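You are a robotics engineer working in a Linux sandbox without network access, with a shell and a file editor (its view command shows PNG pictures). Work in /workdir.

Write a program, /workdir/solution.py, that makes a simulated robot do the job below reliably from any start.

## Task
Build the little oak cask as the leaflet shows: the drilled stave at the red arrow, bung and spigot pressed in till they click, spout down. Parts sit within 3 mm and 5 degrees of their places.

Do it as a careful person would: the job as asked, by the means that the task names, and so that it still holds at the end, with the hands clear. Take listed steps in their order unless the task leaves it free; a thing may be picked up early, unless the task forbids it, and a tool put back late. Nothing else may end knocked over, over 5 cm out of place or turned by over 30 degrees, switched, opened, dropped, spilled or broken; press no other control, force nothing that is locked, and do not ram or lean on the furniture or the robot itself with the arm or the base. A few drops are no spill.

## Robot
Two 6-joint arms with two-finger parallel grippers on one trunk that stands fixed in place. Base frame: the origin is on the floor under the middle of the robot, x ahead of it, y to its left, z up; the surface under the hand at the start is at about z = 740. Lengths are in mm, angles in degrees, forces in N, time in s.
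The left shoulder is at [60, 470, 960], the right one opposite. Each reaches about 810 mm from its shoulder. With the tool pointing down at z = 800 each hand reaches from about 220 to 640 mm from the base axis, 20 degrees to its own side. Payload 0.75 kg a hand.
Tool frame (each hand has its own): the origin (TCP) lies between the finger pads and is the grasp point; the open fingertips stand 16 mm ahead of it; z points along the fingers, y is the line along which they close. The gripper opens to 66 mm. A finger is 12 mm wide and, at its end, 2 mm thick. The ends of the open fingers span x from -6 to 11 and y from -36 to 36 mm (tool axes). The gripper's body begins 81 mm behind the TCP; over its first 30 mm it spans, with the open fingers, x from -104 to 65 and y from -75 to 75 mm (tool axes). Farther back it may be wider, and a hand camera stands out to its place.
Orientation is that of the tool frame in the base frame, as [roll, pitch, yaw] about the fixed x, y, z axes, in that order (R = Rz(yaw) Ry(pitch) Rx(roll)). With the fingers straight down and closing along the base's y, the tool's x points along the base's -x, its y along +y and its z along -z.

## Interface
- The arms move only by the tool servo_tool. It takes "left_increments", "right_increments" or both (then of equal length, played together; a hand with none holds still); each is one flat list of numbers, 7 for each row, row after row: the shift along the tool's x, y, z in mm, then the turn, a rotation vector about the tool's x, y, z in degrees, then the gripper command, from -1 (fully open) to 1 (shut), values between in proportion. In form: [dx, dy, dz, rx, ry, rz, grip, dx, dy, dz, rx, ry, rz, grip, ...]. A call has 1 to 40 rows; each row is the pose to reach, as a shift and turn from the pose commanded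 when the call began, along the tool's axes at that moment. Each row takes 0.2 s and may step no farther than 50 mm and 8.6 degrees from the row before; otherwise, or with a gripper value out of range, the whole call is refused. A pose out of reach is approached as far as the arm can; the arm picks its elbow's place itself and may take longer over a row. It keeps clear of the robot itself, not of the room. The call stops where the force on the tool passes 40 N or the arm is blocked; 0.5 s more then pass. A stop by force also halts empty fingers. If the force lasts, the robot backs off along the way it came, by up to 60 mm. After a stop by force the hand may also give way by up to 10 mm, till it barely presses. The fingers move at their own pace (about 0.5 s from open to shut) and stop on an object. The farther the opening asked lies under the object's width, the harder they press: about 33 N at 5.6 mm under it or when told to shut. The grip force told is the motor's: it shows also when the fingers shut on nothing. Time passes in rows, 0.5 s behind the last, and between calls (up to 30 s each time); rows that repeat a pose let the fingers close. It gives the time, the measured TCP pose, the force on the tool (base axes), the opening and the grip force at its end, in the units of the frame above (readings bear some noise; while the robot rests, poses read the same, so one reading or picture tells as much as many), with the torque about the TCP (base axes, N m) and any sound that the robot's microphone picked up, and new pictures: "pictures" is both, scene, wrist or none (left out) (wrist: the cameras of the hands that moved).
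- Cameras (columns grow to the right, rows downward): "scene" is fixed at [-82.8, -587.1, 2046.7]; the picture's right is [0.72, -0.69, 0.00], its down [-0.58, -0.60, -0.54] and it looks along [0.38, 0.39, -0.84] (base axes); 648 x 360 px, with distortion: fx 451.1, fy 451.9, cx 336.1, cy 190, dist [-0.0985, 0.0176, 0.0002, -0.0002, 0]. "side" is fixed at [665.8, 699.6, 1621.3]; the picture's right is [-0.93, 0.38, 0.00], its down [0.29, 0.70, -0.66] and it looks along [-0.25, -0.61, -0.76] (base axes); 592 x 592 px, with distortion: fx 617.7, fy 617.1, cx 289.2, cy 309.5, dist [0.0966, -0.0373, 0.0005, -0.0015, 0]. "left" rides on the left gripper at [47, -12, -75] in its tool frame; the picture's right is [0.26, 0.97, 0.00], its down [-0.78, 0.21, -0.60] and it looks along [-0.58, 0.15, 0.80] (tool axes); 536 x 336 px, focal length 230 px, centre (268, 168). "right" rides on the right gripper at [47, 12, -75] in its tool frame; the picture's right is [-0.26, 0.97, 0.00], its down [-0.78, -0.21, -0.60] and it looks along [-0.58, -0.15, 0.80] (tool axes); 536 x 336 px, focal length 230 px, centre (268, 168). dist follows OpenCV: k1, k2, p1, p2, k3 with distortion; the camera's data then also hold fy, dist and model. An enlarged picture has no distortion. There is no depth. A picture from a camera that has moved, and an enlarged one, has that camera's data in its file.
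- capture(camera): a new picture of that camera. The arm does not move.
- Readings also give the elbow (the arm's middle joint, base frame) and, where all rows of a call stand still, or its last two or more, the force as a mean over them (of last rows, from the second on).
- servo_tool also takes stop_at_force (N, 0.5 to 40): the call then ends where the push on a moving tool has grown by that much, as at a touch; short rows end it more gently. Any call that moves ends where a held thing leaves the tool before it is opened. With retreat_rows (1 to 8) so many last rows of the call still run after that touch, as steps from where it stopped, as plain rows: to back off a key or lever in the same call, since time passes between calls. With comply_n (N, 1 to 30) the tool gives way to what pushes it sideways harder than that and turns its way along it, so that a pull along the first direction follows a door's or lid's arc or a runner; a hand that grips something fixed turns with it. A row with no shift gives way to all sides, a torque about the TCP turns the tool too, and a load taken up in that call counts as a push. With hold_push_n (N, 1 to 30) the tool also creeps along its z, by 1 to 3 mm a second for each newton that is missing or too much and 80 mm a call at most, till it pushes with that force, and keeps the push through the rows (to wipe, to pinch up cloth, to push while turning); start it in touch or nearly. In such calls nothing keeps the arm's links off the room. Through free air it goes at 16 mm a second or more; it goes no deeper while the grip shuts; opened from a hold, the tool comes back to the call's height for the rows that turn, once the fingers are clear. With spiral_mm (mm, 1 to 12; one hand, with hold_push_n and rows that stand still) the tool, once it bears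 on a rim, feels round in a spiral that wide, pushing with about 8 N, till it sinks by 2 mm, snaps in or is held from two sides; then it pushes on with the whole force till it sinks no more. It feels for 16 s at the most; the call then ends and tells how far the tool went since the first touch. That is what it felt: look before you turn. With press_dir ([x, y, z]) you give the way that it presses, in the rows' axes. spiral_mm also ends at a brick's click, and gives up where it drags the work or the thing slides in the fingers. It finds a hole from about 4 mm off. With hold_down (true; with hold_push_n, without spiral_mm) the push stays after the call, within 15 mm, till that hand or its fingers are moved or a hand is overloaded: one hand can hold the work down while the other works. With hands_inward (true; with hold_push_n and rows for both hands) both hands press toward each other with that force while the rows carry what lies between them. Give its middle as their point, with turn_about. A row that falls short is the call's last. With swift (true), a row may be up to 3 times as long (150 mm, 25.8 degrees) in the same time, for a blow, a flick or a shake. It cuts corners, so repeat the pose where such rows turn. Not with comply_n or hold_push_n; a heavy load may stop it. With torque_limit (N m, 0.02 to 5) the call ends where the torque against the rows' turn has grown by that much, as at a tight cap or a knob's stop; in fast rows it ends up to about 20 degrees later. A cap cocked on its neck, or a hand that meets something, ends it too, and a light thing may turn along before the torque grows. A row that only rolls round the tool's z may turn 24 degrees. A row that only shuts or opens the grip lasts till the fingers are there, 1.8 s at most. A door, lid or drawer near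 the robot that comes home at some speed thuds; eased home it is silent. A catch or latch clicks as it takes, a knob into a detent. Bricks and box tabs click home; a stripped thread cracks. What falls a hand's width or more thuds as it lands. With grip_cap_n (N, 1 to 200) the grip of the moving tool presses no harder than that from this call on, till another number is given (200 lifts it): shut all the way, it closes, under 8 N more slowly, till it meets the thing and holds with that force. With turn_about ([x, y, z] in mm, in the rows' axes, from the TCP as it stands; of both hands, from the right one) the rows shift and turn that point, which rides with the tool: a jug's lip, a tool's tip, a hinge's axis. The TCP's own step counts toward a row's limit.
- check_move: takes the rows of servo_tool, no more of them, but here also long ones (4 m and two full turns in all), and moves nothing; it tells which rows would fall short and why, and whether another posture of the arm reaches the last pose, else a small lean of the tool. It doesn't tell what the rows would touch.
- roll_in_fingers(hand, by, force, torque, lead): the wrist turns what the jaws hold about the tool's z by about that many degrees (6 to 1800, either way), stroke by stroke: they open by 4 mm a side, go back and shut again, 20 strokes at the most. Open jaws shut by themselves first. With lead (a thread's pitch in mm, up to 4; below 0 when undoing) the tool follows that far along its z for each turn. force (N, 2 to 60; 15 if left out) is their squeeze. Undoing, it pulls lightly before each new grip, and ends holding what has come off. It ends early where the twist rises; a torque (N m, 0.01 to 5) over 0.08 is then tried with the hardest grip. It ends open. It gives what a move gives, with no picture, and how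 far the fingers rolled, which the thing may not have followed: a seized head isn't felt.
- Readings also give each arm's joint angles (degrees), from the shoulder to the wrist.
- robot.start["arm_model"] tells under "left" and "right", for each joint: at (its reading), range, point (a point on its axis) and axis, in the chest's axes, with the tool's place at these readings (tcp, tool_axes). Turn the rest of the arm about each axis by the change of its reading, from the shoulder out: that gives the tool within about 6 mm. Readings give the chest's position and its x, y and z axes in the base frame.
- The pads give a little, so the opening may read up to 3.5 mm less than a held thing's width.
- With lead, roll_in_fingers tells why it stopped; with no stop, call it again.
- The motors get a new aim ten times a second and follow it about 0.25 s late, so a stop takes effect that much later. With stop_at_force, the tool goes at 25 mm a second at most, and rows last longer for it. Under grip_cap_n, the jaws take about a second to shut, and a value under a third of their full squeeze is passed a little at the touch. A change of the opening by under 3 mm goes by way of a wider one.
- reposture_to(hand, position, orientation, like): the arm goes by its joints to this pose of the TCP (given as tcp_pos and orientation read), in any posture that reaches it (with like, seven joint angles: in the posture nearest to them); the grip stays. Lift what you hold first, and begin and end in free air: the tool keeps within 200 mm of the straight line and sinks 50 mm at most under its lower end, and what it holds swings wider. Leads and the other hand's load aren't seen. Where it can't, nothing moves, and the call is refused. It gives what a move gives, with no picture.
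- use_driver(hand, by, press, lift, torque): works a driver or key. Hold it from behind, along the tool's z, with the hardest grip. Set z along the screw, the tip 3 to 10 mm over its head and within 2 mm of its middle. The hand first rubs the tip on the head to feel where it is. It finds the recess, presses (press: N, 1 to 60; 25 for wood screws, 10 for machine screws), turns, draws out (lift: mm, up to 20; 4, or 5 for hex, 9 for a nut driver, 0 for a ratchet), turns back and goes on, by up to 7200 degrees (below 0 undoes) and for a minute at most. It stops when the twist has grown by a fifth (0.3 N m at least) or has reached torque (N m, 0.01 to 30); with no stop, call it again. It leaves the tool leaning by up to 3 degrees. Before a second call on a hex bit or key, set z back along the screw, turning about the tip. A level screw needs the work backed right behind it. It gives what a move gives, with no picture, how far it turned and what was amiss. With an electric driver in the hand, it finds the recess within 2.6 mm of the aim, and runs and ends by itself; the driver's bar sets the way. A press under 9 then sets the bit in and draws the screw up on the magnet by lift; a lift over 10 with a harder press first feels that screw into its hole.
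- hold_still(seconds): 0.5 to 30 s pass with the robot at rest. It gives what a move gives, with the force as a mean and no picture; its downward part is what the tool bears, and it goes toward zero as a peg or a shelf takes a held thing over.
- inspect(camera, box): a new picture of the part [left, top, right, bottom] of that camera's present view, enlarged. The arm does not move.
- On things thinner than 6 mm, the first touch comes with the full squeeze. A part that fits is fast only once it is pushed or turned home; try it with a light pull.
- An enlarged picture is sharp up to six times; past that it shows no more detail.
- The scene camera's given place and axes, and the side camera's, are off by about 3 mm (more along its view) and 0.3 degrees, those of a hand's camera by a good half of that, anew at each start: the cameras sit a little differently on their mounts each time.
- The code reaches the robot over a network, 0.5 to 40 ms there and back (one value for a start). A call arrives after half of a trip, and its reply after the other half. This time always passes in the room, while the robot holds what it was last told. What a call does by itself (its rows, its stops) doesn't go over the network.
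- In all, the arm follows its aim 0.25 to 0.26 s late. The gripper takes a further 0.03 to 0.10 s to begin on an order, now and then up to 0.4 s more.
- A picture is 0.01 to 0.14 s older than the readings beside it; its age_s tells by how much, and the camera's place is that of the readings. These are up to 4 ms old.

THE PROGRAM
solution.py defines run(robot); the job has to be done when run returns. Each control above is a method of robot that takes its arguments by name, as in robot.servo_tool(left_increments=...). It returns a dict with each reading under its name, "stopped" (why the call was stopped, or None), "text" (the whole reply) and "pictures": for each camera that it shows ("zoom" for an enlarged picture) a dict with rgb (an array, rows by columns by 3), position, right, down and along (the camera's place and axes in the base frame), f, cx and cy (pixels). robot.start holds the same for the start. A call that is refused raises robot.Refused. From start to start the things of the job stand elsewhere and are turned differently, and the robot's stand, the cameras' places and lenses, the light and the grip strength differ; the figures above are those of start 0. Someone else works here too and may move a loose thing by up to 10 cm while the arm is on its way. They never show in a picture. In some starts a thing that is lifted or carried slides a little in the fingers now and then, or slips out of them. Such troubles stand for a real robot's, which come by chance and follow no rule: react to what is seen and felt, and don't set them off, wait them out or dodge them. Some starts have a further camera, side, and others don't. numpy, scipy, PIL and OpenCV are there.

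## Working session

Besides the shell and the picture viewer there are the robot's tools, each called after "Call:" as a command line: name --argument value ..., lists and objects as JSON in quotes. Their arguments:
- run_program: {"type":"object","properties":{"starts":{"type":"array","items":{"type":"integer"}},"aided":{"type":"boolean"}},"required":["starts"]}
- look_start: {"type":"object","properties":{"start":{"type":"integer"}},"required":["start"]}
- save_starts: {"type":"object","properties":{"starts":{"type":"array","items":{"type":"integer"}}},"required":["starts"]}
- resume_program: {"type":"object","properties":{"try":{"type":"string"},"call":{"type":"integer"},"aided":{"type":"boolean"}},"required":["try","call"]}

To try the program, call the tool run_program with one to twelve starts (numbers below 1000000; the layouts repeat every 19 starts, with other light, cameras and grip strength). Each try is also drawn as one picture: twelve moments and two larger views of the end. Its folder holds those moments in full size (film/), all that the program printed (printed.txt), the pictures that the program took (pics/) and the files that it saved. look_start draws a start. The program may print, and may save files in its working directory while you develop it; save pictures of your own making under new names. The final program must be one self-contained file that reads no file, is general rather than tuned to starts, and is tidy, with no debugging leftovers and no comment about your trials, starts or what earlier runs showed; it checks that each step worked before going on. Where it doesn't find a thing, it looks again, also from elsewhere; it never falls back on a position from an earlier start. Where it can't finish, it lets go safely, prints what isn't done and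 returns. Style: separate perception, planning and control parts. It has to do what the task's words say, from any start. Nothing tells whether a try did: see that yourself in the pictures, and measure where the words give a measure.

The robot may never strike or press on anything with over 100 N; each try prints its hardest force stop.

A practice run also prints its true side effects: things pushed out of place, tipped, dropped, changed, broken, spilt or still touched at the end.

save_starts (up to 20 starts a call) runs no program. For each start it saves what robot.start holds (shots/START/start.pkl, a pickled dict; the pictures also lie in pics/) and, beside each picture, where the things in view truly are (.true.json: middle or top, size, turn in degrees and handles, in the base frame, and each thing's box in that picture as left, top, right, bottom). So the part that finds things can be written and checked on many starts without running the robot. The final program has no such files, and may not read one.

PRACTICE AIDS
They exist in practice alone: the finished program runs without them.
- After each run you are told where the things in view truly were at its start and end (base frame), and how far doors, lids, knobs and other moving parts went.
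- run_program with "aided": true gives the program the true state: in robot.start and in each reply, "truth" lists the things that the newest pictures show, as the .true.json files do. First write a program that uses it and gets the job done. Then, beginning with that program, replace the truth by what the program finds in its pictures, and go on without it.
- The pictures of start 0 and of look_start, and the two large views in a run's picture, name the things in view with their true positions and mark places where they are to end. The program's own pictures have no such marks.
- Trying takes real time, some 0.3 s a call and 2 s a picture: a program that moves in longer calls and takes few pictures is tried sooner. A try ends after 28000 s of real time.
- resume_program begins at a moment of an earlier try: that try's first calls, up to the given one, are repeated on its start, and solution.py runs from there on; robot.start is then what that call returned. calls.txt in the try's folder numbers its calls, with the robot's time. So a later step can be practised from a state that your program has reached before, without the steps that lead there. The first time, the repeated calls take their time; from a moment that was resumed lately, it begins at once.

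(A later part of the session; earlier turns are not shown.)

```bash
cd /workdir && cat src/d_vision.py src/e_world.py
```

```text
# ======================================================================================
# Perception: laying the edges of known shapes onto the edges in pictures.
# ======================================================================================

EDGE_BY_CHANCE, EDGE_TOLERANCE = 0.25, 0.8


class View:
    """A picture without distortion, and the pose of its camera (x right, y down, z ahead)."""

    def __init__(self, picture, at=None, occluders=()):
        self.rgb, self.focal = picture["rgb"], picture["f"]
        self.middle = np.array([picture["cx"], picture["cy"]]) - 0.5
        self.size = np.array(self.rgb.shape[1::-1])
        self.pose, self.occluders = at, list(occluders)
        if "dist" in picture:
            lens, ideal = (np.array([[self.focal, 0, self.middle[0]], [0, fy, self.middle[1]], [0, 0, 1]])
                           for fy in (picture["fy"], self.focal))
            self.rgb = cv2.undistort(self.rgb, lens, np.asarray(picture["dist"]), None, ideal)
        self._ridges = {}

    @cached_property
    def tensor(self):
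        smooth = cv2.GaussianBlur(np.log(self.rgb.astype(np.float32) + 25), (0, 0), 0.9)
        gx, gy = cv2.Scharr(smooth, -1, 1, 0) / 32, cv2.Scharr(smooth, -1, 0, 1) / 32
        return np.stack([dot(gx, gx), dot(gx, gy), dot(gy, gy)], -1)

    def seen_from(self, origin):
        """The same view, with its poses given in another frame."""
        other, back = copy.copy(self), inv(origin)
        other.pose, other._ridges = back @ self.pose, {}
        other.occluders = [body.moved(back) for body in self.occluders]
        return other

    @property
    def eye(self):
        return self.pose[:3, 3]

    def project(self, points):
        local = apply(inv(self.pose), points)
        return local[..., :2] / np.maximum(local[..., 2:], 1) * self.focal + self.middle

    def rays(self, pixels):
        flat = (np.asarray(pixels, float) - self.middle) / self.focal
        return unit(np.concatenate([flat, np.ones_like(flat[..., :1])], -1)) @ self.pose[:3, :3].T

    def shows(self, points, bodies=()):
        pixels = self.project(points)
        seen = (((pixels > 3) & (pixels < self.size - 4)).all(-1)
                & ((points - self.eye) @ self.pose[:3, 2] > 20))
        seen[seen] = ~(hidden_by(bodies, self.eye, points[seen])
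                       | hidden_by(self.occluders, self.eye, points[seen], 1.0))
        return seen

    @cached_property
    def middle_shade(self):
        """The green level that lies halfway between charred and bare oak."""
        return 0.45 * np.percentile(self.rgb[::4, ::4, 1], 92) + 1

    def lightness(self, pixels):
        """From -1 for dark to 1 for light."""
        u, v = np.round(pixels).astype(int).T
        return np.clip(2.5 * np.log((self.rgb[v, u, 1] + 1.0) / self.middle_shade), -1, 1)

    @staticmethod
    def _edge_strength(tensor, nx, ny):
        """The squared contrast across a line with this normal, and how like an edge it is (0 to 1)."""
        across = np.maximum(tensor[..., 0] * nx * nx + tensor[..., 1] * 2 * nx * ny
                            + tensor[..., 2] * ny * ny, 0)
        along = tensor[..., 0] + tensor[..., 2] - across
        return across, (across / (across + 6 * along + 0.03 ** 2)) ** 2

    def ridge_maps(self, blur):
        """For eight directions, how much more edge lies near each pixel than in its surroundings."""
        maps = []
        for nx, ny, _ in heading(22.5 * np.arange(8)).tolist():
            across, strength = self._edge_strength(self.tensor, nx, ny)
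            strength *= across > cv2.blur(across, (5, 5))
            ridge = cv2.GaussianBlur(strength, (0, 0), blur) - cv2.blur(strength, (int(8 * blur + 7) | 1,) * 2)
            maps.append(np.pad(ridge[1:-1, 1:-1], 1))
        return np.array(maps)

    def ridges(self, blur):
        if blur not in self._ridges:
            self._ridges[blur] = self.ridge_maps(blur).astype(np.float16)
        return self._ridges[blur]

    def edges_near(self, pixels, normals, reach):
        """The offsets and strengths of the edges that cross each pixel's normal."""
        offsets = np.arange(-reach, reach + 0.01, 0.75)
        grid = (pixels[:, None] + normals[:, None] * offsets[:, None]).astype(np.float32)
        tensor = cv2.remap(self.tensor, grid[..., 0], grid[..., 1], cv2.INTER_CUBIC)
        across, strength = self._edge_strength(tensor, normals[:, :1], normals[:, 1:])
        contrast = np.sqrt(across)
        before, at, after = contrast[:, :-2], contrast[:, 1:-1], contrast[:, 2:]
        fine = 0.5 * (before - after) / np.minimum(before - 2 * at + after, -1e-9)
        strength = np.clip(strength[:, 1:-1], 0, 1) * ((at > before) & (at >= after))
        best = np.argsort(-strength, 1)[:, :int(reach / 2) + 1]
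        return (np.take_along_axis(offsets[1:-1] + 0.75 * np.clip(fine, -0.5, 0.5), best, 1),
                np.take_along_axis(strength, best, 1))


class Outline:
    """The edge points of a body that a view should show, weighted by how sparse they are there."""

    def __init__(self, view, body, others):
        shape, self.view = body.shape, view
        chosen = shape.facing(apply(inv(body.pose), view.eye))
        chosen = chosen[view.shows(apply(body.pose, shape.points[chosen]), [body, *others])]
        self.points, self.tangents, self.centre = shape.points[chosen], shape.tangents[chosen], shape.centre
        pixels, normals, _ = self.linearise(body.pose)
        self.directions = np.round(np.arctan2(normals[:, 1], normals[:, 0]) / np.pi * 8).astype(int) % 8
        self.weights = 1 / cKDTree(pixels).query_ball_point(pixels, 2.5, return_length=True)

    def linearise(self, at):
        """The points' pixels, their edges' normals, and how a twist moves them along those."""
        view, points = self.view, apply(at, self.points)
        pixels = view.project(points)
        along = unit(view.project(points + 0.1 * self.tangents @ at[:3, :3].T) - pixels)
        normals = along[:, ::-1] * [-1, 1]
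        depth = np.maximum((points - view.eye) @ view.pose[:3, 2:3], 1)
        slopes = (np.c_[normals * view.focal, -dot(normals, pixels - view.middle)] / depth
                  @ view.pose[:3, :3].T)
        return pixels, normals, np.c_[slopes, np.radians(np.cross(points - apply(at, self.centre), slopes))]

    def ridge_score(self, poses, blur, most=250):
        step = len(self.points) // most + 1
        local = apply((inv(self.view.pose) @ poses).astype(np.float32), self.points[::step])
        pixels = local[..., :2] * (self.view.focal / np.maximum(local[..., 2:], 1)) + (self.view.middle + 0.5)
        pixels = np.clip(pixels, 0, self.view.size - 1).astype(np.int32)
        found = self.view.ridges(blur)[self.directions[::step], pixels[..., 1], pixels[..., 0]]
        return found.astype(np.float32) @ self.weights[::step] * step


@dataclass
class Fit:
    """A pose found for a body. score grows with the edges met; share is the part met of those in sight."""
    pose: np.ndarray
    spread: np.ndarray
    score: float = 0.0
    share: float = 0.0
    in_sight: float = 0.0
    lead: float = 0.0


def outlines_of(views, body, others):
    return [o for o in (Outline(view, body, others) for view in views) if len(o.points)]


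def refine(views, body, spread, others, reaches=(7, 3.5)):
    """Draw a body onto the nearest edges in the views; spread is the doubt in its pose."""
    return draw_in(outlines_of(views, body, others), body, body.pose, spread, reaches)


def draw_in(outlines, body, start, spread, reaches=(7, 3.5)):
    if not outlines:
        return Fit(start, spread)
    shape, at, stiffness, tolerance = body.shape, start, np.linalg.inv(spread), EDGE_TOLERANCE
    for reach in reaches:
        rows = []
        for outline in outlines:
            pixels, normals, slopes = outline.linearise(at)
            rows.append((slopes, *outline.view.edges_near(pixels, normals, reach), outline.weights))
        slopes, offsets, strengths, weights = map(np.concatenate, zip(*rows))
        so_far, twist = shape.twist(body.pose, at), np.zeros(6)
        for width in np.geomspace(max(reach / 2.5, tolerance), tolerance, 7):
            match = strengths * np.exp(-0.5 * ((offsets - (slopes @ twist)[:, None]) / width) ** 2)
            match *= (weights / (match.sum(1) + 0.15) / (2 * width ** 2))[:, None]
            information = (slopes.T * match.sum(1)) @ slopes + stiffness
            twist = np.linalg.solve(information, slopes.T @ dot(match, offsets) - stiffness @ so_far)
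        at = shape.nudged(at, twist)
    met = (strengths * np.exp(-0.5 * ((offsets - (slopes @ twist)[:, None]) / (1.25 * tolerance)) ** 2)).max(1)
    surprise = (so_far + twist) @ stiffness @ (so_far + twist) / 2
    return Fit(at, np.linalg.inv(information), weights @ (met - EDGE_BY_CHANCE) - surprise / 2,
               weights @ met / weights.sum(), weights.sum())


def locate(views, body, spread, others=(), tries=4, samples=2000, enough=(np.inf, 1)):
    """The best pose of a body within its doubt; lead tells how far it beats any other pose.

    No other pose is sought if the nearest edges give a score and a share that are enough.
    """
    shape, outlines = body.shape, outlines_of(views, body, others)
    nearest = draw_in(outlines, body, body.pose, spread)
    if not outlines or (nearest.score > enough[0] and nearest.share > enough[1]):
        return replace(nearest, lead=nearest.score)
    slopes = np.vstack([outline.linearise(body.pose)[2] for outline in outlines])
    slopes = np.linalg.qr(slopes, mode="r") / np.sqrt(len(slopes))
    root = np.linalg.cholesky(spread)
    _, pixel_doubts, axes = np.linalg.svd(slopes @ root)
    root = root @ axes[:len(pixel_doubts)].T
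    fits = [nearest]
    if pixel_doubts[0] > 0.8:
        random = np.random.default_rng(0)
        count = int(min(samples, 60 * np.prod(1 + pixel_doubts)))
        draws, step = np.zeros((1, len(pixel_doubts))), 1.3 * np.ones(len(pixel_doubts))
        for fineness in (1, 0.4, 0.15):
            draws = np.vstack([draws, draws[random.integers(len(draws), size=count)]
                               + step * random.normal(size=(count, len(step)))])
            blur = min((1, 2, 4), key=lambda b: abs(b - fineness * (0.5 + pixel_doubts[0] / 4)))
            poses = shape.nudged(body.pose, draws @ root.T)
            scores = (sum(outline.ridge_score(poses, blur) for outline in outlines) * (1 + blur)
                      - dot(draws, draws) / 4)
            draws = draws[distinct(draws * pixel_doubts, scores, 1.5, 16)]
            step, count = np.minimum(0.6, 1.2 * blur / pixel_doubts), count // 2 + 50
        fits += [draw_in(outlines, body, start, spread) for start in shape.nudged(body.pose, draws[:tries] @ root.T)]
    best = max(fits, key=lambda fit: fit.score)
    lead = best.score - max([0, *[fit.score for fit in fits if norm(slopes @ shape.twist(best.pose, fit.pose)) > 2]])
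    if norm(slopes @ shape.twist(body.pose, best.pose)) > 8:
        outlines = outlines_of(views, Body(body.name, shape, best.pose), others)
    return replace(draw_in(outlines, body, best.pose, spread, (3.5,)), lead=lead)


def distinct(places, scores, apart, most):
    """The indices of the best-scored places, leaving out any that lie near a better one."""
    chosen, left = [], np.argsort(-scores)
    while len(left) and len(chosen) < most:
        chosen.append(left[0])
        left = left[norm(places[left] - places[left[0]]) > apart]
    return chosen


# ======================================================================================
# Perception: one Kalman filter over the arms' errors, the cameras' mounts and all things.
# ======================================================================================

FIXED_CAMERAS = ("scene", "side")


def doubt(mm, degrees):
    """The covariance of a twist, from one size or three for its shift and for its turn."""
    return np.diag(np.r_[np.broadcast_to(mm, 3), np.broadcast_to(degrees, 3)] ** 2.0)


def hinged(spread, lever):
    """The doubt in a pose, told about a point that lies so far from the one that it was told about."""
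    carry = np.eye(6)
    carry[:3, 3:] = np.radians(np.cross(np.eye(3), lever)).T
    return carry @ spread @ carry.T


IN_FRONT, IN_FRONT_DOUBT = pose([520, 0, 740 - TABLE_LEVEL]), doubt([50, 70, 4], [0.1, 0.1, 2])


def camera_pose(picture):
    return frame(picture["position"], picture["along"], picture["down"])


def hand_bodies(hand, tool, opening):
    return [Body(hand, PALM, tool),
            *[Body(hand, FINGERS[side], tool @ pose(side * opening / 2 * Y)) for side in (1, -1)]]


def arm_bodies(hand, tool, elbow, opening):
    """The palm, the two fingers, the forearm and the upper arm."""
    wrist = apply(tool, -HAND_LENGTH * Z)
    sideways = np.cross(Z, wrist - SHOULDER[hand])
    return hand_bodies(hand, tool, opening) + [Body(hand, LIMB, frame(elbow, wrist - elbow, sideways)),
                                               Body(hand, LIMB, frame(SHOULDER[hand], elbow - SHOULDER[hand], sideways))]


class Thing(Body):
    """A body whose pose is estimated: against the kit, or in the hand that holds it."""

    def __init__(self, name, shape, slot):
        super().__init__(name, shape, np.eye(4))
        self.slot, self.anchor, self.holder, self.seated, self.drilled = slot, np.eye(4), None, False, 0.0


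class World:
    def __init__(self, start):
        self.state, self.spread = np.zeros(0), np.zeros((0, 0))
        self.things, self.joints, self.opening = [], {}, {}
        self.arm_slots = {hand: self._new_slot(np.diag(ARM_ERROR_SIZE ** 2)) for hand in HANDS}
        self.mounts = dict(CAMERA_MOUNT)
        self.camera_slots = {hand: self._new_slot(doubt(1.7, 0.2)) for hand in HANDS}
        for name in FIXED_CAMERAS:
            if name in start["pictures"]:
                self.mounts[name] = camera_pose(start["pictures"][name])
                self.camera_slots[name] = self._new_slot(doubt([3, 3, 6], 0.3))
        self.free_slots = []
        self.kit = Thing("kit", KIT, self._new_slot(IN_FRONT_DOUBT))
        self.kit.anchor = IN_FRONT
        self.things.append(self.kit)
        self.read(start)

    def _new_slot(self, spread):
        self.state = np.r_[self.state, np.zeros(len(spread))]
        self.spread = block_diag(self.spread, spread)
        return np.arange(len(self.state) - len(spread), len(self.state))

    def read(self, reply):
        """Take in new readings."""
        for hand in HANDS:
            axes = Rotation.from_euler("xyz", reply[hand + "_orientation"], degrees=True).as_matrix()
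            joints = backward(hand, pose(reply[hand + "_tcp_pos"], axes))
            if hand in self.joints:
                self.jog(hand, np.exp(-np.abs(joints - self.joints[hand]) / 1.5))
            self.joints[hand], self.opening[hand] = joints, reply[hand + "_gripper_width"]
        self._refresh()

    def jog(self, hand, kept=np.full(6, 0.5)):
        """After a move or a touch, only a share is kept of what was known of the joints' play."""
        play = self.arm_slots[hand][PLAY]
        self.state[play] *= kept
        self.spread[play] *= kept[:, None]
        self.spread[:, play] *= kept
        self.spread[play, play] += ARM_ERROR_SIZE[PLAY] ** 2 * (1 - kept ** 2)
        self._refresh()

    def reach(self, hand, joints):
        """Where the tool and the elbow truly are at these readings."""
        return forward(hand, joints, self.state[self.arm_slots[hand]])

    def posture(self, hand, tool):
        """The readings at which the tool truly has this pose."""
        errors = self.state[self.arm_slots[hand]]
        aim = pose(-errors[SHIFT]) @ tool
        for _ in range(2):
            joints = backward(hand, aim) - errors[OFFSET] - errors[PLAY]
            aim = aim @ inv(forward(hand, joints, errors)[0]) @ tool
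        return backward(hand, aim) - errors[OFFSET] - errors[PLAY]

    def tool(self, hand, state=None):
        state = self.state if state is None else state
        return forward(hand, self.joints[hand], state[..., self.arm_slots[hand]])[0]

    def mount(self, name, state=None):
        twist = (self.state if state is None else state)[..., self.camera_slots[name]]
        return self.mounts[name] @ pose(twist[..., :3], rot(twist[..., 3:]))

    def camera(self, name, state=None):
        return self.tool(name, state) @ self.mount(name, state) if name in HANDS else self.mount(name, state)

    def _pose_of(self, thing, state):
        twist = state[..., thing.slot]
        if thing.holder:
            return self.tool(thing.holder, state) @ nudged(pose(PAD), twist) @ pose(-PAD) @ thing.anchor
        placed = thing.shape.nudged(thing.anchor, twist)
        return placed if thing is self.kit else self._pose_of(self.kit, state) @ placed

    def _refresh(self):
        for thing in self.things:
            thing.pose = self._pose_of(thing, self.state)

    def on_kit(self, at):
        """A pose as it reads in the kit's frame."""
        return inv(self.kit.pose) @ at

    def add(self, name, shape, at, spread):
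        thing = Thing(name, shape, self.free_slots.pop() if self.free_slots else self._new_slot(spread))
        self.things.append(thing)
        self.put(thing, at, spread)
        return thing

    def forget(self, thing):
        self.things.remove(thing)
        self.free_slots.append(thing.slot)

    def put(self, thing, at, spread, holder=None):
        """Start afresh on a thing. The doubt of a held one is about the pads, in the tool's axes."""
        thing.holder, thing.anchor = holder, inv(self.tool(holder) if holder else self.kit.pose) @ at
        self.state[thing.slot] = self.spread[thing.slot] = self.spread[:, thing.slot] = 0
        self.loosen(thing, spread)
        self._refresh()

    def count_as_seated(self, thing, seated=True):
        """The edges of the seated staves serve as the kit's own."""
        thing.seated = seated
        self.kit.shape = KIT.joined([Body(stave.name, stave.shape, self.on_kit(stave.pose))
                                     for stave in self.things if stave.seated and "stave" in stave.name])

    def loosen(self, thing, spread):
        self.spread[np.ix_(thing.slot, thing.slot)] += spread

    def named(self, name):
        return [thing for thing in self.things if thing.name == name]

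    def held_by(self, hand):
        return [thing for thing in self.things if thing.holder == hand]

    def arm(self, hand):
        return arm_bodies(hand, *self.reach(hand, self.joints[hand]), self.opening[hand])

    def in_the_way(self, name):
        """The parts of the robot that can hide things from this camera."""
        return [body for hand in HANDS for body in self.arm(hand)
                if hand != name or body.shape in FINGERS.values()]

    def view(self, name, picture):
        return View(picture, self.camera(name), self.in_the_way(name))

    def measure(self, name, view, thing, sure=(4.0, 0.3, 1.5), **search):
        """Find a thing in the view just taken by this camera, and learn from it if it is clear."""
        others = [other for other in self.things if other is not thing]
        noise, ray = doubt(0.15, 0.08), thing.centre - view.eye
        noise[:3, :3] += np.outer(ray, ray) * (0 if thing is self.kit else 0.003) ** 2
        return self._measure(name, view, thing, lambda state: self._pose_of(thing, state),
                             others, sure, noise, search)

    def measure_fingers(self, hand, view):
        """Learn where the camera sits on the hand from the open fingers in its view."""
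        view = copy.copy(view)
        view.occluders = []
        return self._measure(hand, view, Body(hand, OPEN_FINGERS, self.tool(hand)),
                             lambda state: self.tool(hand, state), [], (8.0, 0.35, 2.0), doubt(0.5, 0.5), {})

    def _measure(self, name, view, body, pose_of, others, sure, noise, search):
        camera, start = self.camera(name), pose_of(self.state)

        def seeming_twist(state):
            return body.shape.twist(start, camera @ inv(self.camera(name, state)) @ pose_of(state))

        slopes = seeming_twist(self.state + 0.01 * np.eye(len(self.state))).T / 0.01
        expected = slopes @ self.spread @ slopes.T + noise
        view.pose = camera
        fit = locate([view], body, expected, others, **search)
        if np.any(np.array([fit.score, fit.share + min(fit.score, 16) / 400, fit.lead]) < sure):
            return None
        gain = self.spread @ slopes.T @ np.linalg.inv(expected)
        seen, change = body.shape.twist(start, fit.pose), np.zeros(len(self.state))
        for _ in range(3):
            change = gain @ (seen - seeming_twist(self.state + change) + slopes @ change)
        self.state += change
        self.spread -= gain @ (expected - fit.spread) @ gain.T
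        self.spread = (self.spread + self.spread.T) / 2
        self._refresh()
        view.pose, view.occluders = self.camera(name), self.in_the_way(name)
        return fit

    def doubt_between(self, thing, point, other):
        """How far a point that rides on a thing may be off against the other, in its least known direction."""
        def place(state):
            return apply(inv(self._pose_of(other, state)) @ self._pose_of(thing, state), point)

        slopes = (place(self.state + 0.01 * np.eye(len(self.state))) - place(self.state)).T / 0.01
        return np.sqrt(np.linalg.eigvalsh(slopes @ self.spread @ slopes.T)[-1])
```

```bash
cd /workdir && cat src/f_find.py src/g1_plan.py
```

```text
# ======================================================================================
# Perception: finding parts whose place is not known, from several views.
# ======================================================================================

WORK_SPACE = np.array([[TABLE_EDGE - 4, -560, TABLE_LEVEL + 3], [330, 640, 220]])
STRAIGHT_EDGE = Shape(marks=[(np.array([-40 * Z, 40 * Z]), np.array([X, -X]))],
                      blocks=[box(-1, 1, -1, 1, -40, 40)], spacing=7)
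LENGTHWISE = (np.abs(STAVE.tangents[:, 2]) > 0.9) & ~STAVE.rounded
STAVE_WAIST = np.flatnonzero(LENGTHWISE & (np.abs(STAVE.points[:, 2] - 75) < 55))[::7]
STAVE_EDGES = np.r_[np.flatnonzero(LENGTHWISE)[::6], np.flatnonzero(np.abs(STAVE.tangents[:, 2]) < 0.9)[::3]]
STAVE_FLIPS = pose([-0.5, 0, 75]) @ turn(180 * np.array([0 * X, X, Y, Z])) @ pose([0.5, 0, -75])
STAVE_STRAY = np.array([1.3, 1.3, 1, 1.3, 1.3, 6])
HOOP_COLOURS = {"iron hoop": (-1.7, 0.35), "steel hoop": (-0.42, 0.17), "brass hoop": (-0.5, 1.4)}


def in_work_space(points):
    return ((points > WORK_SPACE[0]) & (points < WORK_SPACE[1])).all(-1)


def floor_heights(spots):
    """The height of the kit's topmost surface at each of these spots."""
    heights = np.full(len(spots), TABLE_LEVEL)
    for solid in KIT.solids:
        top = solid.corners[:, 2].max()
        heights[(solid.distance(np.c_[spots, np.full(len(spots), top - 1)]) < 0) & (heights < top)] = top
    return heights


def slides(reach):
    return pose(np.outer(np.arange(-reach, reach + 1, 2.5), Z))


def landmarks(shape, poses):
    """Numbers that lie close together for like poses."""
    return apply(poses, shape.centre + shape.radius * np.array([0.2 * X, 0.6 * Z, -0.6 * Z])).reshape(-1, 9)


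def line_coordinates(middles, directions):
    """Numbers that lie close together for pieces of the same line."""
    squares = directions[:, :, None] * directions[:, None, :]
    return np.c_[middles - 0.85 * directions * dot(middles - middles.mean(0), directions)[:, None],
                 45 * squares.reshape(-1, 9)]


def shade_score(views, body, others):
    """How well the light and the dark patches of a body are borne out."""
    points, normals, shades = np.split(body.shape.patches, [3, 6], 1)
    points, normals, score = apply(body.pose, points), normals @ body.pose[:3, :3].T, 0.0
    for view in views:
        seen = (dot(unit(view.eye - points), normals) > 0.25) & view.shows(points, others)
        score += view.lightness(view.project(points[seen])) @ shades[seen, 0]
    return score


def hoop_metal(views, body, others):
    """Which hoop has the lightness and the warmth of this one's wall."""
    outward = circle(1, 0, 36)
    points = apply(body.pose, body.shape.centre + outward * (body.shape.corners[:, 0].max() - 1))
    colours = [np.zeros((1, 2))]
    for view in views:
        steep = np.abs(dot(unit(view.eye - points), outward @ body.pose[:3, :3].T))
        u, v = np.round(view.project(points[(steep > 0.35) & view.shows(points, others)])).astype(int).T
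        red, green, blue = (view.rgb[v, u] + 8.0).T
        colours.append(np.log(np.c_[green / view.middle_shade, red / blue]))
    colour = np.median(np.vstack(colours), 0)
    return min(HOOP_COLOURS, key=lambda name: norm(colour - HOOP_COLOURS[name]))


def drilled_score(views, at, others):
    """How clearly a stave at this pose shows the tap hole and its ring."""
    return refine(views, Body("", TAP_HOLE_ONLY, at), doubt(0.6, 0.2), others, (3,)).score


class Search:
    """Views in the kit's frame, with the edges wiped out that the robot and known things explain."""

    def __init__(self, views, known):
        self.views, self.known = views, []
        self.maps = [self._uncovered_ridges(view) for view in views]
        for body in known:
            self.explain(body)

    @staticmethod
    def _uncovered_ridges(view):
        pixels = np.stack(np.meshgrid(*[np.arange(2, size, 4) for size in view.size]), -1)
        covered = hidden_by(view.occluders, view.eye, view.eye + 2000 * view.rays(pixels), 1.5)
        clear = cv2.resize((~covered).astype(np.uint8), tuple(view.size), interpolation=cv2.INTER_NEAREST)
        return np.clip(view.ridge_maps(1.3) * (200 * clear), -127, 127).astype(np.int8)

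    def explain(self, body):
        for view, maps in zip(self.views, self.maps):
            outline = Outline(view, body, self.known)
            pixels, normals, _ = outline.linearise(body.pose)
            reach = 0.7 * body.shape.spacing * view.focal / norm(apply(body.pose, outline.points) - view.eye)
            along = normals[:, ::-1] * [-1, 1] * reach[:, None]
            strokes = np.round(np.stack([pixels - along, pixels + along], 1)).astype(np.int32)
            for k, ridges in enumerate(maps):
                near = strokes[(outline.directions - k + 1) % 8 <= 2]
                cv2.polylines(ridges.view(np.uint8), list(near), False, 0, 4)
        self.known.append(body)

    def blurred(self):
        """The same search, more forgiving of poses that are a little off."""
        other = copy.copy(self)
        other.maps = [np.array([cv2.GaussianBlur(2 * ridges.astype(np.int16), (0, 0), 2.2) for ridges in maps])
                      for maps in self.maps]
        return other

    def sweep(self, shape, poses, chosen):
        """How much unexplained edge the chosen points of a shape meet at each pose."""
        if len(poses) > 1500:
            return np.concatenate([self.sweep(shape, part, chosen)
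                                   for part in np.array_split(poses, len(poses) // 1500 + 1)])
        points, tangents, normal1, normal2 = (rows[chosen].astype(np.float32) for rows in (
            shape.points, shape.tangents, shape.normal1, shape.normal2))
        scores = np.zeros(len(poses), np.float32)
        for view, maps in zip(self.views, self.maps):
            local = (inv(view.pose) @ poses).astype(np.float32)
            eyes = inv(local)[:, :3, 3].astype(np.float32)
            front1, front2 = (eyes @ normal.T > dot(normal, points) for normal in (normal1, normal2))
            facing = (front1 | front2) & ~(shape.rounded[chosen] & front1 & front2)
            x, y, z = (local[:, k, :3] @ points.T + local[:, k, 3:] for k in range(3))
            dx, dy, dz = (local[:, k, :3] @ tangents.T for k in range(3))
            z = np.maximum(z, 10)
            x, y = x / z, y / z
            length, direction = cv2.cartToPolar(y * dz - dy, dx - x * dz)
            u, v = (np.clip(a * view.focal + (middle + 0.5), 0, size - 1).astype(np.int32)
                    for a, middle, size in zip((x, y), view.middle.tolist(), view.size.tolist()))
            layer = (direction * (8 / np.pi) + 0.5).astype(np.int32) % 8
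            met = maps.ravel().take((layer * maps.shape[1] + v) * maps.shape[2] + u)
            scores += dot(met * facing, np.minimum(length * view.focal / z, 1))
        return scores / 200

    def best_variant(self, shape, poses, changes, chosen):
        """For each pose, the best one that these changes make of it, and its score."""
        tried = poses[:, None] @ changes
        scores = self.sweep(shape, tried.reshape(-1, 4, 4), chosen).reshape(len(poses), -1)
        return tried[np.arange(len(poses)), scores.argmax(1)], scores.max(1)

    def climb(self, shape, poses, chosen, stray, samples=40):
        """Move each pose to a better one nearby."""
        random = np.random.default_rng(0)
        for scale in (1, 0.65, 0.4):
            twists = np.vstack([np.zeros(6), scale * stray * random.normal(size=(samples, 6))])
            poses, scores = self.best_variant(shape, poses, shape.nudged(np.eye(4), twists), chosen)
        return poses, scores

    def overlap(self, shape, poses):
        """How deep the shape lies in the known things at each pose."""
        return np.maximum(-clearance(CORES.get(shape, shape), poses, self.known, 0.0), 0)

    def fit(self, shape, start):
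        fit = refine(self.views, Body("", shape, start), doubt(3, 4), self.known, (4, 3))
        fit.score += shade_score(self.views, Body("", shape, fit.pose), self.known)
        fit.score -= 8 * max(self.overlap(shape, fit.pose[None])[0] - 3, 0) ** 2
        fit.score *= in_work_space(apply(fit.pose, shape.centre))
        return fit

    def _segments(self, view, maps):
        """The rays through the ends of a view's unexplained straight edges."""
        grey = cv2.convertScaleAbs(np.log(view.rgb[..., 1:].mean(-1) + 25), alpha=105, beta=-338)
        found = cv2.createLineSegmentDetector().detect(grey)[0]
        ends = np.zeros((0, 2, 2)) if found is None else found.reshape(-1, 2, 2)
        along = ends[:, 1] - ends[:, 0]
        directions = np.round(np.arctan2(along[:, 0], -along[:, 1]) / np.pi * 8).astype(int) % 8
        spots = ends[:, None, 0] + along[:, None] * np.linspace(0.1, 0.9, 9)[:, None]
        u, v = np.clip(spots + 0.5, 0, view.size - 1).astype(int).T
        worth = maps[directions, v, u].mean(0) * (norm(along) - 10)
        return view.rays(ends[[k for k in np.argsort(-worth)[:110] if worth[k] > 0 and norm(along[k]) > 10]])

    def lines(self, most):
        """Straight edges in space, no longer than a stave, as poses with z along them."""
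        segments = [(view.eye, self._segments(view, maps)) for view, maps in zip(self.views, self.maps)]
        middles, directions = [0 * Z], [Z]
        for (eye_a, rays_a), (eye_b, rays_b) in itertools.combinations(segments, 2):
            plane_a, plane_b = (unit(np.cross(rays[:, 0], rays[:, 1])) for rays in (rays_a, rays_b))
            a, b = np.nonzero(np.abs(plane_a @ plane_b.T) < 0.98)
            depth_a = (plane_b[b] @ (eye_b - eye_a))[:, None] / dot(rays_a[a], plane_b[b, None])
            depth_b = (plane_a[a] @ (eye_a - eye_b))[:, None] / dot(rays_b[b], plane_a[a, None])
            ends = np.concatenate([eye_a + rays_a[a] * depth_a[..., None],
                                   eye_b + rays_b[b] * depth_b[..., None]], 1)
            along = unit(ends[:, 1] - ends[:, 0])
            places = dot(ends - ends[:, :1], along[:, None])
            shared = np.minimum(places[:, 2:].max(1), places[:, 1]) - np.maximum(places[:, 2:].min(1), 0)
            good = ((shared > 18) & (np.ptp(places, axis=1) < 175) & (depth_a > 0).all(1)
                    & (depth_b > 0).all(1) & in_work_space(ends.mean(1)))
            middles.append((ends[:, 0] + along * (places.min(1) + places.max(1))[:, None] / 2)[good])
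            directions.append(along[good])
        middles, directions = np.vstack(middles), np.vstack(directions)
        poses = frame(middles, directions, [0.48, 0.6, 0.64])
        scores = self.sweep(STRAIGHT_EDGE, poses, slice(None))
        return poses[distinct(line_coordinates(middles, directions), scores, 5, most)]

    def stave_candidates(self, most):
        """Staves laid along the straight edges, and staves that stand in the racks."""
        lines = self.lines(25 * most + 150)
        rolls = turn(np.outer(np.arange(0, 360, 12), Z))
        rolled = [self.best_variant(STAVE, lines, np.vstack([rolls @ pose([-x, y, -75]),
                                                            rolls @ pose([-x, -y, -75])]), STAVE_WAIST)
                  for x, y in ((STAVE_INSIDE, 14.2), (3.5, 17.6))]
        poses, scores = map(np.concatenate, zip(*rolled))
        poses = poses[distinct(landmarks(STAVE, poses), scores, 10, 14 * most + 60)]
        poses = self.climb(STAVE, poses, STAVE_WAIST, STAVE_STRAY)[0]
        poses = self.best_variant(STAVE, poses, np.vstack([slides(55), slides(55) @ STAVE_FLIPS[1]]), STAVE_EDGES)[0]
        leans = np.array([turn([sideways, lean, 0]) @ turn(way * Z)
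                          for way in (0, 180) for lean in range(-7, 8) for sideways in (-2, 0, 2)])
        racked = self.best_variant(STAVE, pose(RACK_SLOTS), leans, STAVE_EDGES)[0]
        return np.vstack([poses[in_work_space(apply(poses, STAVE.centre))], racked])

    def fit_stave(self, start):
        """Fit a stave either end first and either face up."""
        poses = start @ STAVE_FLIPS
        for _ in range(2):
            poses = self.climb(STAVE, poses, STAVE_EDGES, STAVE_STRAY, 60)[0]
            poses, scores = self.best_variant(STAVE, poses, slides(20), STAVE_EDGES)
        fits = [self.fit(STAVE, at) for at in poses[scores >= scores.max() - 0.25 * abs(scores.max())]]
        return max(fits, key=lambda fit: fit.score)

    def staves(self, wanted):
        """Up to so many staves, the clearest first; each that is found helps to find the next."""
        found = []
        for least in (65, 48, 48):
            pool, misses, before = self.stave_candidates(wanted - len(found)), 0, len(found)
            while len(found) < wanted and misses < 6:
                pool = pool[self.overlap(STAVE, pool) < 7]
                if not len(pool):
                    break
                best = pool[self.sweep(STAVE, pool, STAVE_EDGES).argmax()]
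                pool = pool[norm(landmarks(STAVE, pool) - landmarks(STAVE, best)) > 20]
                fit = self.fit_stave(best)
                if fit.score > least:
                    found.append(fit)
                    self.explain(Body("stave", STAVE, fit.pose))
                else:
                    misses += 1
            if len(found) == wanted or (len(found) == before and least < 50):
                break
        return found

    def resting(self, shape, attitudes, zone, most=6):
        """Likely poses of a part that rests within a zone of the kit, turned in one of these ways."""
        spots = np.stack(np.meshgrid(*[np.arange(low, high, 4.0) for low, high in zone.T]), -1).reshape(-1, 2)
        spots = np.c_[spots, floor_heights(spots)]
        attitudes = attitudes @ pose(-shape.centre)
        attitudes = pose(np.outer(-apply(attitudes, shape.corners)[..., 2].min(1), Z)) @ attitudes
        points = np.flatnonzero(~shape.rounded | (shape.radius > 30))
        coarse, few = self.blurred(), points[::len(points) // 50 + 1]
        poses, scores = map(np.concatenate, zip(*[
            coarse.best_variant(shape, pose(part), attitudes, few)
            for part in np.array_split(spots, len(spots) * len(attitudes) // 20000 + 1)]))
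        poses = poses[distinct(apply(poses, shape.centre), scores, 8, 8 * most)]
        stray = np.r_[2, 2, 3, np.full(3, np.clip(300 / shape.radius, 4, 12))]
        poses = coarse.climb(shape, poses, few, stray)[0]
        poses, scores = self.climb(shape, poses, np.arange(0, len(shape.points), len(shape.points) // 150 + 1), stray / 2)
        return poses[distinct(apply(poses, shape.centre), scores, shape.radius / 2, most)]


# ======================================================================================
# Planning: clearances, routes and viewpoints.
# ======================================================================================

FAR = 25.0
TRAVEL_CLEARANCE, ARM_MARGIN = 14.0, 15.0
JOINT_COST = np.array([1, 1, 1, 0.5, 0.6, 0.35])
REST = {"left": np.array([-15.0, -30, 105, 0, 85, 0]), "right": np.array([15.0, -30, 105, 0, 85, 0])}
SHOWING = {"left": np.array([-42.0, -3, 103, 0, 58, 0]), "right": np.array([42.0, -3, 103, 0, 58, 0])}


def clearance(shape, poses, obstacles, far=FAR):
    """For each pose of a shape, its least distance from the obstacles, up to far."""
    least = np.full(len(poses), far)
    middles = apply(poses, shape.centre)
    for obstacle in obstacles:
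        margin = obstacle.margin
        near = np.flatnonzero(norm(middles - obstacle.centre) - margin < shape.radius + obstacle.shape.radius + far)
        if not len(near):
            continue
        relative = inv(obstacle.pose) @ poses[near]
        for piece in shape.bulk:
            centres = apply(relative, piece.centre)
            for solid in obstacle.shape.bulk:
                close = (solid.distance(centres) - margin < piece.radius + least[near]) & (least[near] > -6 - margin)
                if close.any():
                    found = solid.distance(apply(relative[close], piece.skin)).min(1) - margin
                    least[near[close]] = np.minimum(least[near[close]], found)
    return least


def hand_clearance(tools, opening, obstacles):
    """The room around a hand at each pose; its body has to keep farther off than its fingers."""
    fingers = [clearance(FINGERS[side], tools @ pose(np.multiply.outer(side * opening / 2, Y)), obstacles)
               for side in (1, -1)]
    return np.min([*fingers, clearance(PALM, tools, obstacles, FAR + 6) - 6], 0)


class Planner:
    def __init__(self, world):
        self.world = world
        self.random = np.random.default_rng(1)
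        self.unseen_height = STAVE_HEIGHT

    def room(self, without=()):
        """The floor, and then everything else that is in nobody's hand."""
        kit = self.world.kit
        return [Body("floor", FLOOR, kit.pose), Body("fixtures", FIXTURES, kit.pose), Body("walls", WALLS, kit.pose),
                *[thing for thing in self.world.things if thing.holder is None and thing not in (kit, *without)]]

    def other_arm(self, hand):
        """The other arm and what that holds."""
        return [body.grown(ARM_MARGIN) for body in self.world.arm(OTHER[hand])] + self.world.held_by(OTHER[hand])

    def surroundings(self, hand):
        return self.room() + self.other_arm(hand)

    def forearms(self, hand, joints):
        return arm_bodies(hand, *self.world.reach(hand, joints), 0)[3].pose

    def arm_clearance(self, hand, joints, obstacles, opening=None, laden=True):
        """The room around the arm and what it holds, in each of these postures."""
        world = self.world
        opening = world.opening[hand] if opening is None else opening
        tools = world.reach(hand, joints)[0]
        gaps = [hand_clearance(tools, opening, obstacles + [STAND]),
                clearance(LIMB, self.forearms(hand, joints), obstacles, FAR + 10) - 10]
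        gaps += [clearance(thing.shape, tools @ inv(world.tool(hand)) @ thing.pose, obstacles + [STAND])
                 for thing in world.held_by(hand) if laden]
        return np.min(gaps, 0)

    def headroom(self, hand, joints):
        """How far the hand and what it holds stay above the height that unseen things may reach."""
        world = self.world
        bodies = hand_bodies(hand, world.tool(hand), FULL_OPENING) + world.held_by(hand)
        corners = np.vstack([apply(inv(world.tool(hand)) @ body.pose, body.shape.corners) for body in bodies])
        return apply(world.reach(hand, joints)[0], corners)[..., 2].min(-1) - world.kit.pose[2, 3] - self.unseen_height

    def line(self, hand, tools):
        """Postures that lead the tool straight through these poses, or None if there are none."""
        steps = []
        for a, b in zip([self.world.tool(hand), *tools], tools):
            mm, degrees = gap(a, b)
            count = int(max(mm / 12, degrees / 4)) + 1
            steps += list(nudged(a, np.outer(np.arange(1, count + 1) / count, twist_between(a, b))))
        joints = np.vstack([self.world.joints[hand], self.world.posture(hand, np.array(steps))])
        smooth = np.abs(np.diff(joints, axis=0)).max() < 25
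        return joints[1:] if smooth and room_to_move(joints[1:]).min() > -4 else None

    def route(self, hand, goal, opening=None):
        """Postures that lead to the goal clear of everything, or None."""
        start, obstacles = self.world.joints[hand], self.surroundings(hand)
        ends = np.array([start, goal])
        tight = np.minimum(self.arm_clearance(hand, ends, obstacles, opening), TRAVEL_CLEARANCE) - 1.5
        end_tools, low = self.world.reach(hand, ends)[0], self.headroom(hand, ends) - 6

        def passable(a, b):
            steps = np.linspace(a, b, int(np.abs((b - a) * JOINT_COST).sum() / 2.5) + 3)
            away = norm(self.world.reach(hand, steps)[0][:, None, :3, 3] - end_tools[:, :3, 3])
            away = np.maximum(away - 15, 0)
            return ((self.headroom(hand, steps) >= np.minimum((low + away / 3).min(1), 0)).all()
                    and (self.arm_clearance(hand, steps, obstacles, opening)
                         >= np.minimum((tight + away / 5).min(1), TRAVEL_CLEARANCE)).all())

        if passable(start, goal):
            return ends[1:]
        backed = [pose(up * Z) @ tool @ pose(-back * Z) for tool in end_tools
                  for up, back in ((0, 50), (50, 0), (120, 0), (50, 70), (200, 0), (120, 120))]
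        between = start + self.random.random((40, 1)) * (goal - start)
        between += self.random.normal([0, -18, 0, 0, 0, 0], [12, 14, 18, 20, 20, 25], (40, 6))
        stops = np.vstack([self.world.posture(hand, np.array(backed)), between, REST[hand]])
        stops = np.clip(stops, JOINT_LOW, JOINT_HIGH)
        stops = np.vstack([ends, stops[self.arm_clearance(hand, stops, obstacles, opening) >= tight.min()]])
        costs, known = norm((stops[:, None] - stops) * JOINT_COST) + 5, set()
        costs[0, 1] = costs[1, 0] = np.inf
        for _ in range(150):
            before = dijkstra(costs, indices=1, return_predecessors=True)[1]
            if before[0] < 0:
                break
            way = [0]
            while way[-1] != 1:
                way.append(before[way[-1]])
            for a, b in zip(way, way[1:]):
                if (a, b) not in known and not passable(stops[a], stops[b]):
                    costs[a, b] = costs[b, a] = np.inf
                    break
                known.add((a, b))
            else:
                return stops[way[1:]]
        return None

    def viewpoint(self, hand, points, known, scenery, obstacles, distances, elevations, opening=FULL_OPENING):
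        """The posture from which the hand's camera adds most to what is known of the points.

        known holds each point's information matrix. Returns (posture, gain) or None.
        """
        world, count = self.world, 3500
        weight = 1 / np.trace(known, axis1=1, axis2=2)
        targets = points[self.random.choice(len(points), count, p=weight / weight.sum())]
        steep = np.radians(self.random.uniform(*elevations, count))[:, None]
        looks = heading(self.random.uniform(-180, 180, count)) * np.cos(steep) - Z * np.sin(steep)
        eyes = targets - looks * self.random.uniform(*distances, count)[:, None]
        in_picture = np.c_[self.random.uniform([-0.3, -0.5], [0.5, -0.05], (count, 2)), np.ones(count)]
        cameras = frame(eyes, looks, self.random.normal(size=(count, 3))) @ inv(frame(0 * Z, in_picture, Y))
        joints = world.posture(hand, cameras @ inv(world.mount(hand)))
        usable = np.flatnonzero((room_to_move(joints) > 5) & (np.abs(joints[:, 3]) < 115))
        usable = usable[self.headroom(hand, joints[usable]) > 0][:300]
        joints, cameras = joints[usable], cameras[usable]
        local = apply(inv(cameras), points)
        seen = (np.abs(local[..., :2]) < local[..., 2:] * [1.05, 0.66]).all(-1)
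        own = hand_bodies(hand, inv(world.mount(hand)), opening)[1:]
        own += [Body(hand, thing.shape, inv(world.camera(hand)) @ thing.pose) for thing in world.held_by(hand)]
        seen[seen] = ~hidden_by(own, np.zeros(3), local[seen], 2.0)
        eyes, spots = np.broadcast_arrays(cameras[:, None, :3, 3], points)
        seen[seen] = ~hidden_by(scenery, eyes[seen], spots[seen])
        gains = (np.linalg.slogdet(known + bearing_information(eyes, spots) * seen[..., None, None])[1]
                 - np.linalg.slogdet(known)[1]).mean(1)
        effort = norm((joints - world.joints[hand]) * JOINT_COST)
        order = np.argsort(-gains * (1 - effort / 900))
        for batch in np.array_split(order, 8):
            if len(batch):
                free = batch[self.arm_clearance(hand, joints[batch], obstacles, opening) >= FAR]
                if len(free):
                    return joints[free[0]], gains[free[0]]
        return None


def bearing_information(eyes, points):
    """What a look from each eye tells of each point's place, in units of a look from 300 mm."""
    rays = points - eyes
    across = np.eye(3) - unit(rays)[..., None] * unit(rays)[..., None, :]
    return across * (300 / np.maximum(norm(rays), 150))[..., None, None] ** 2
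```

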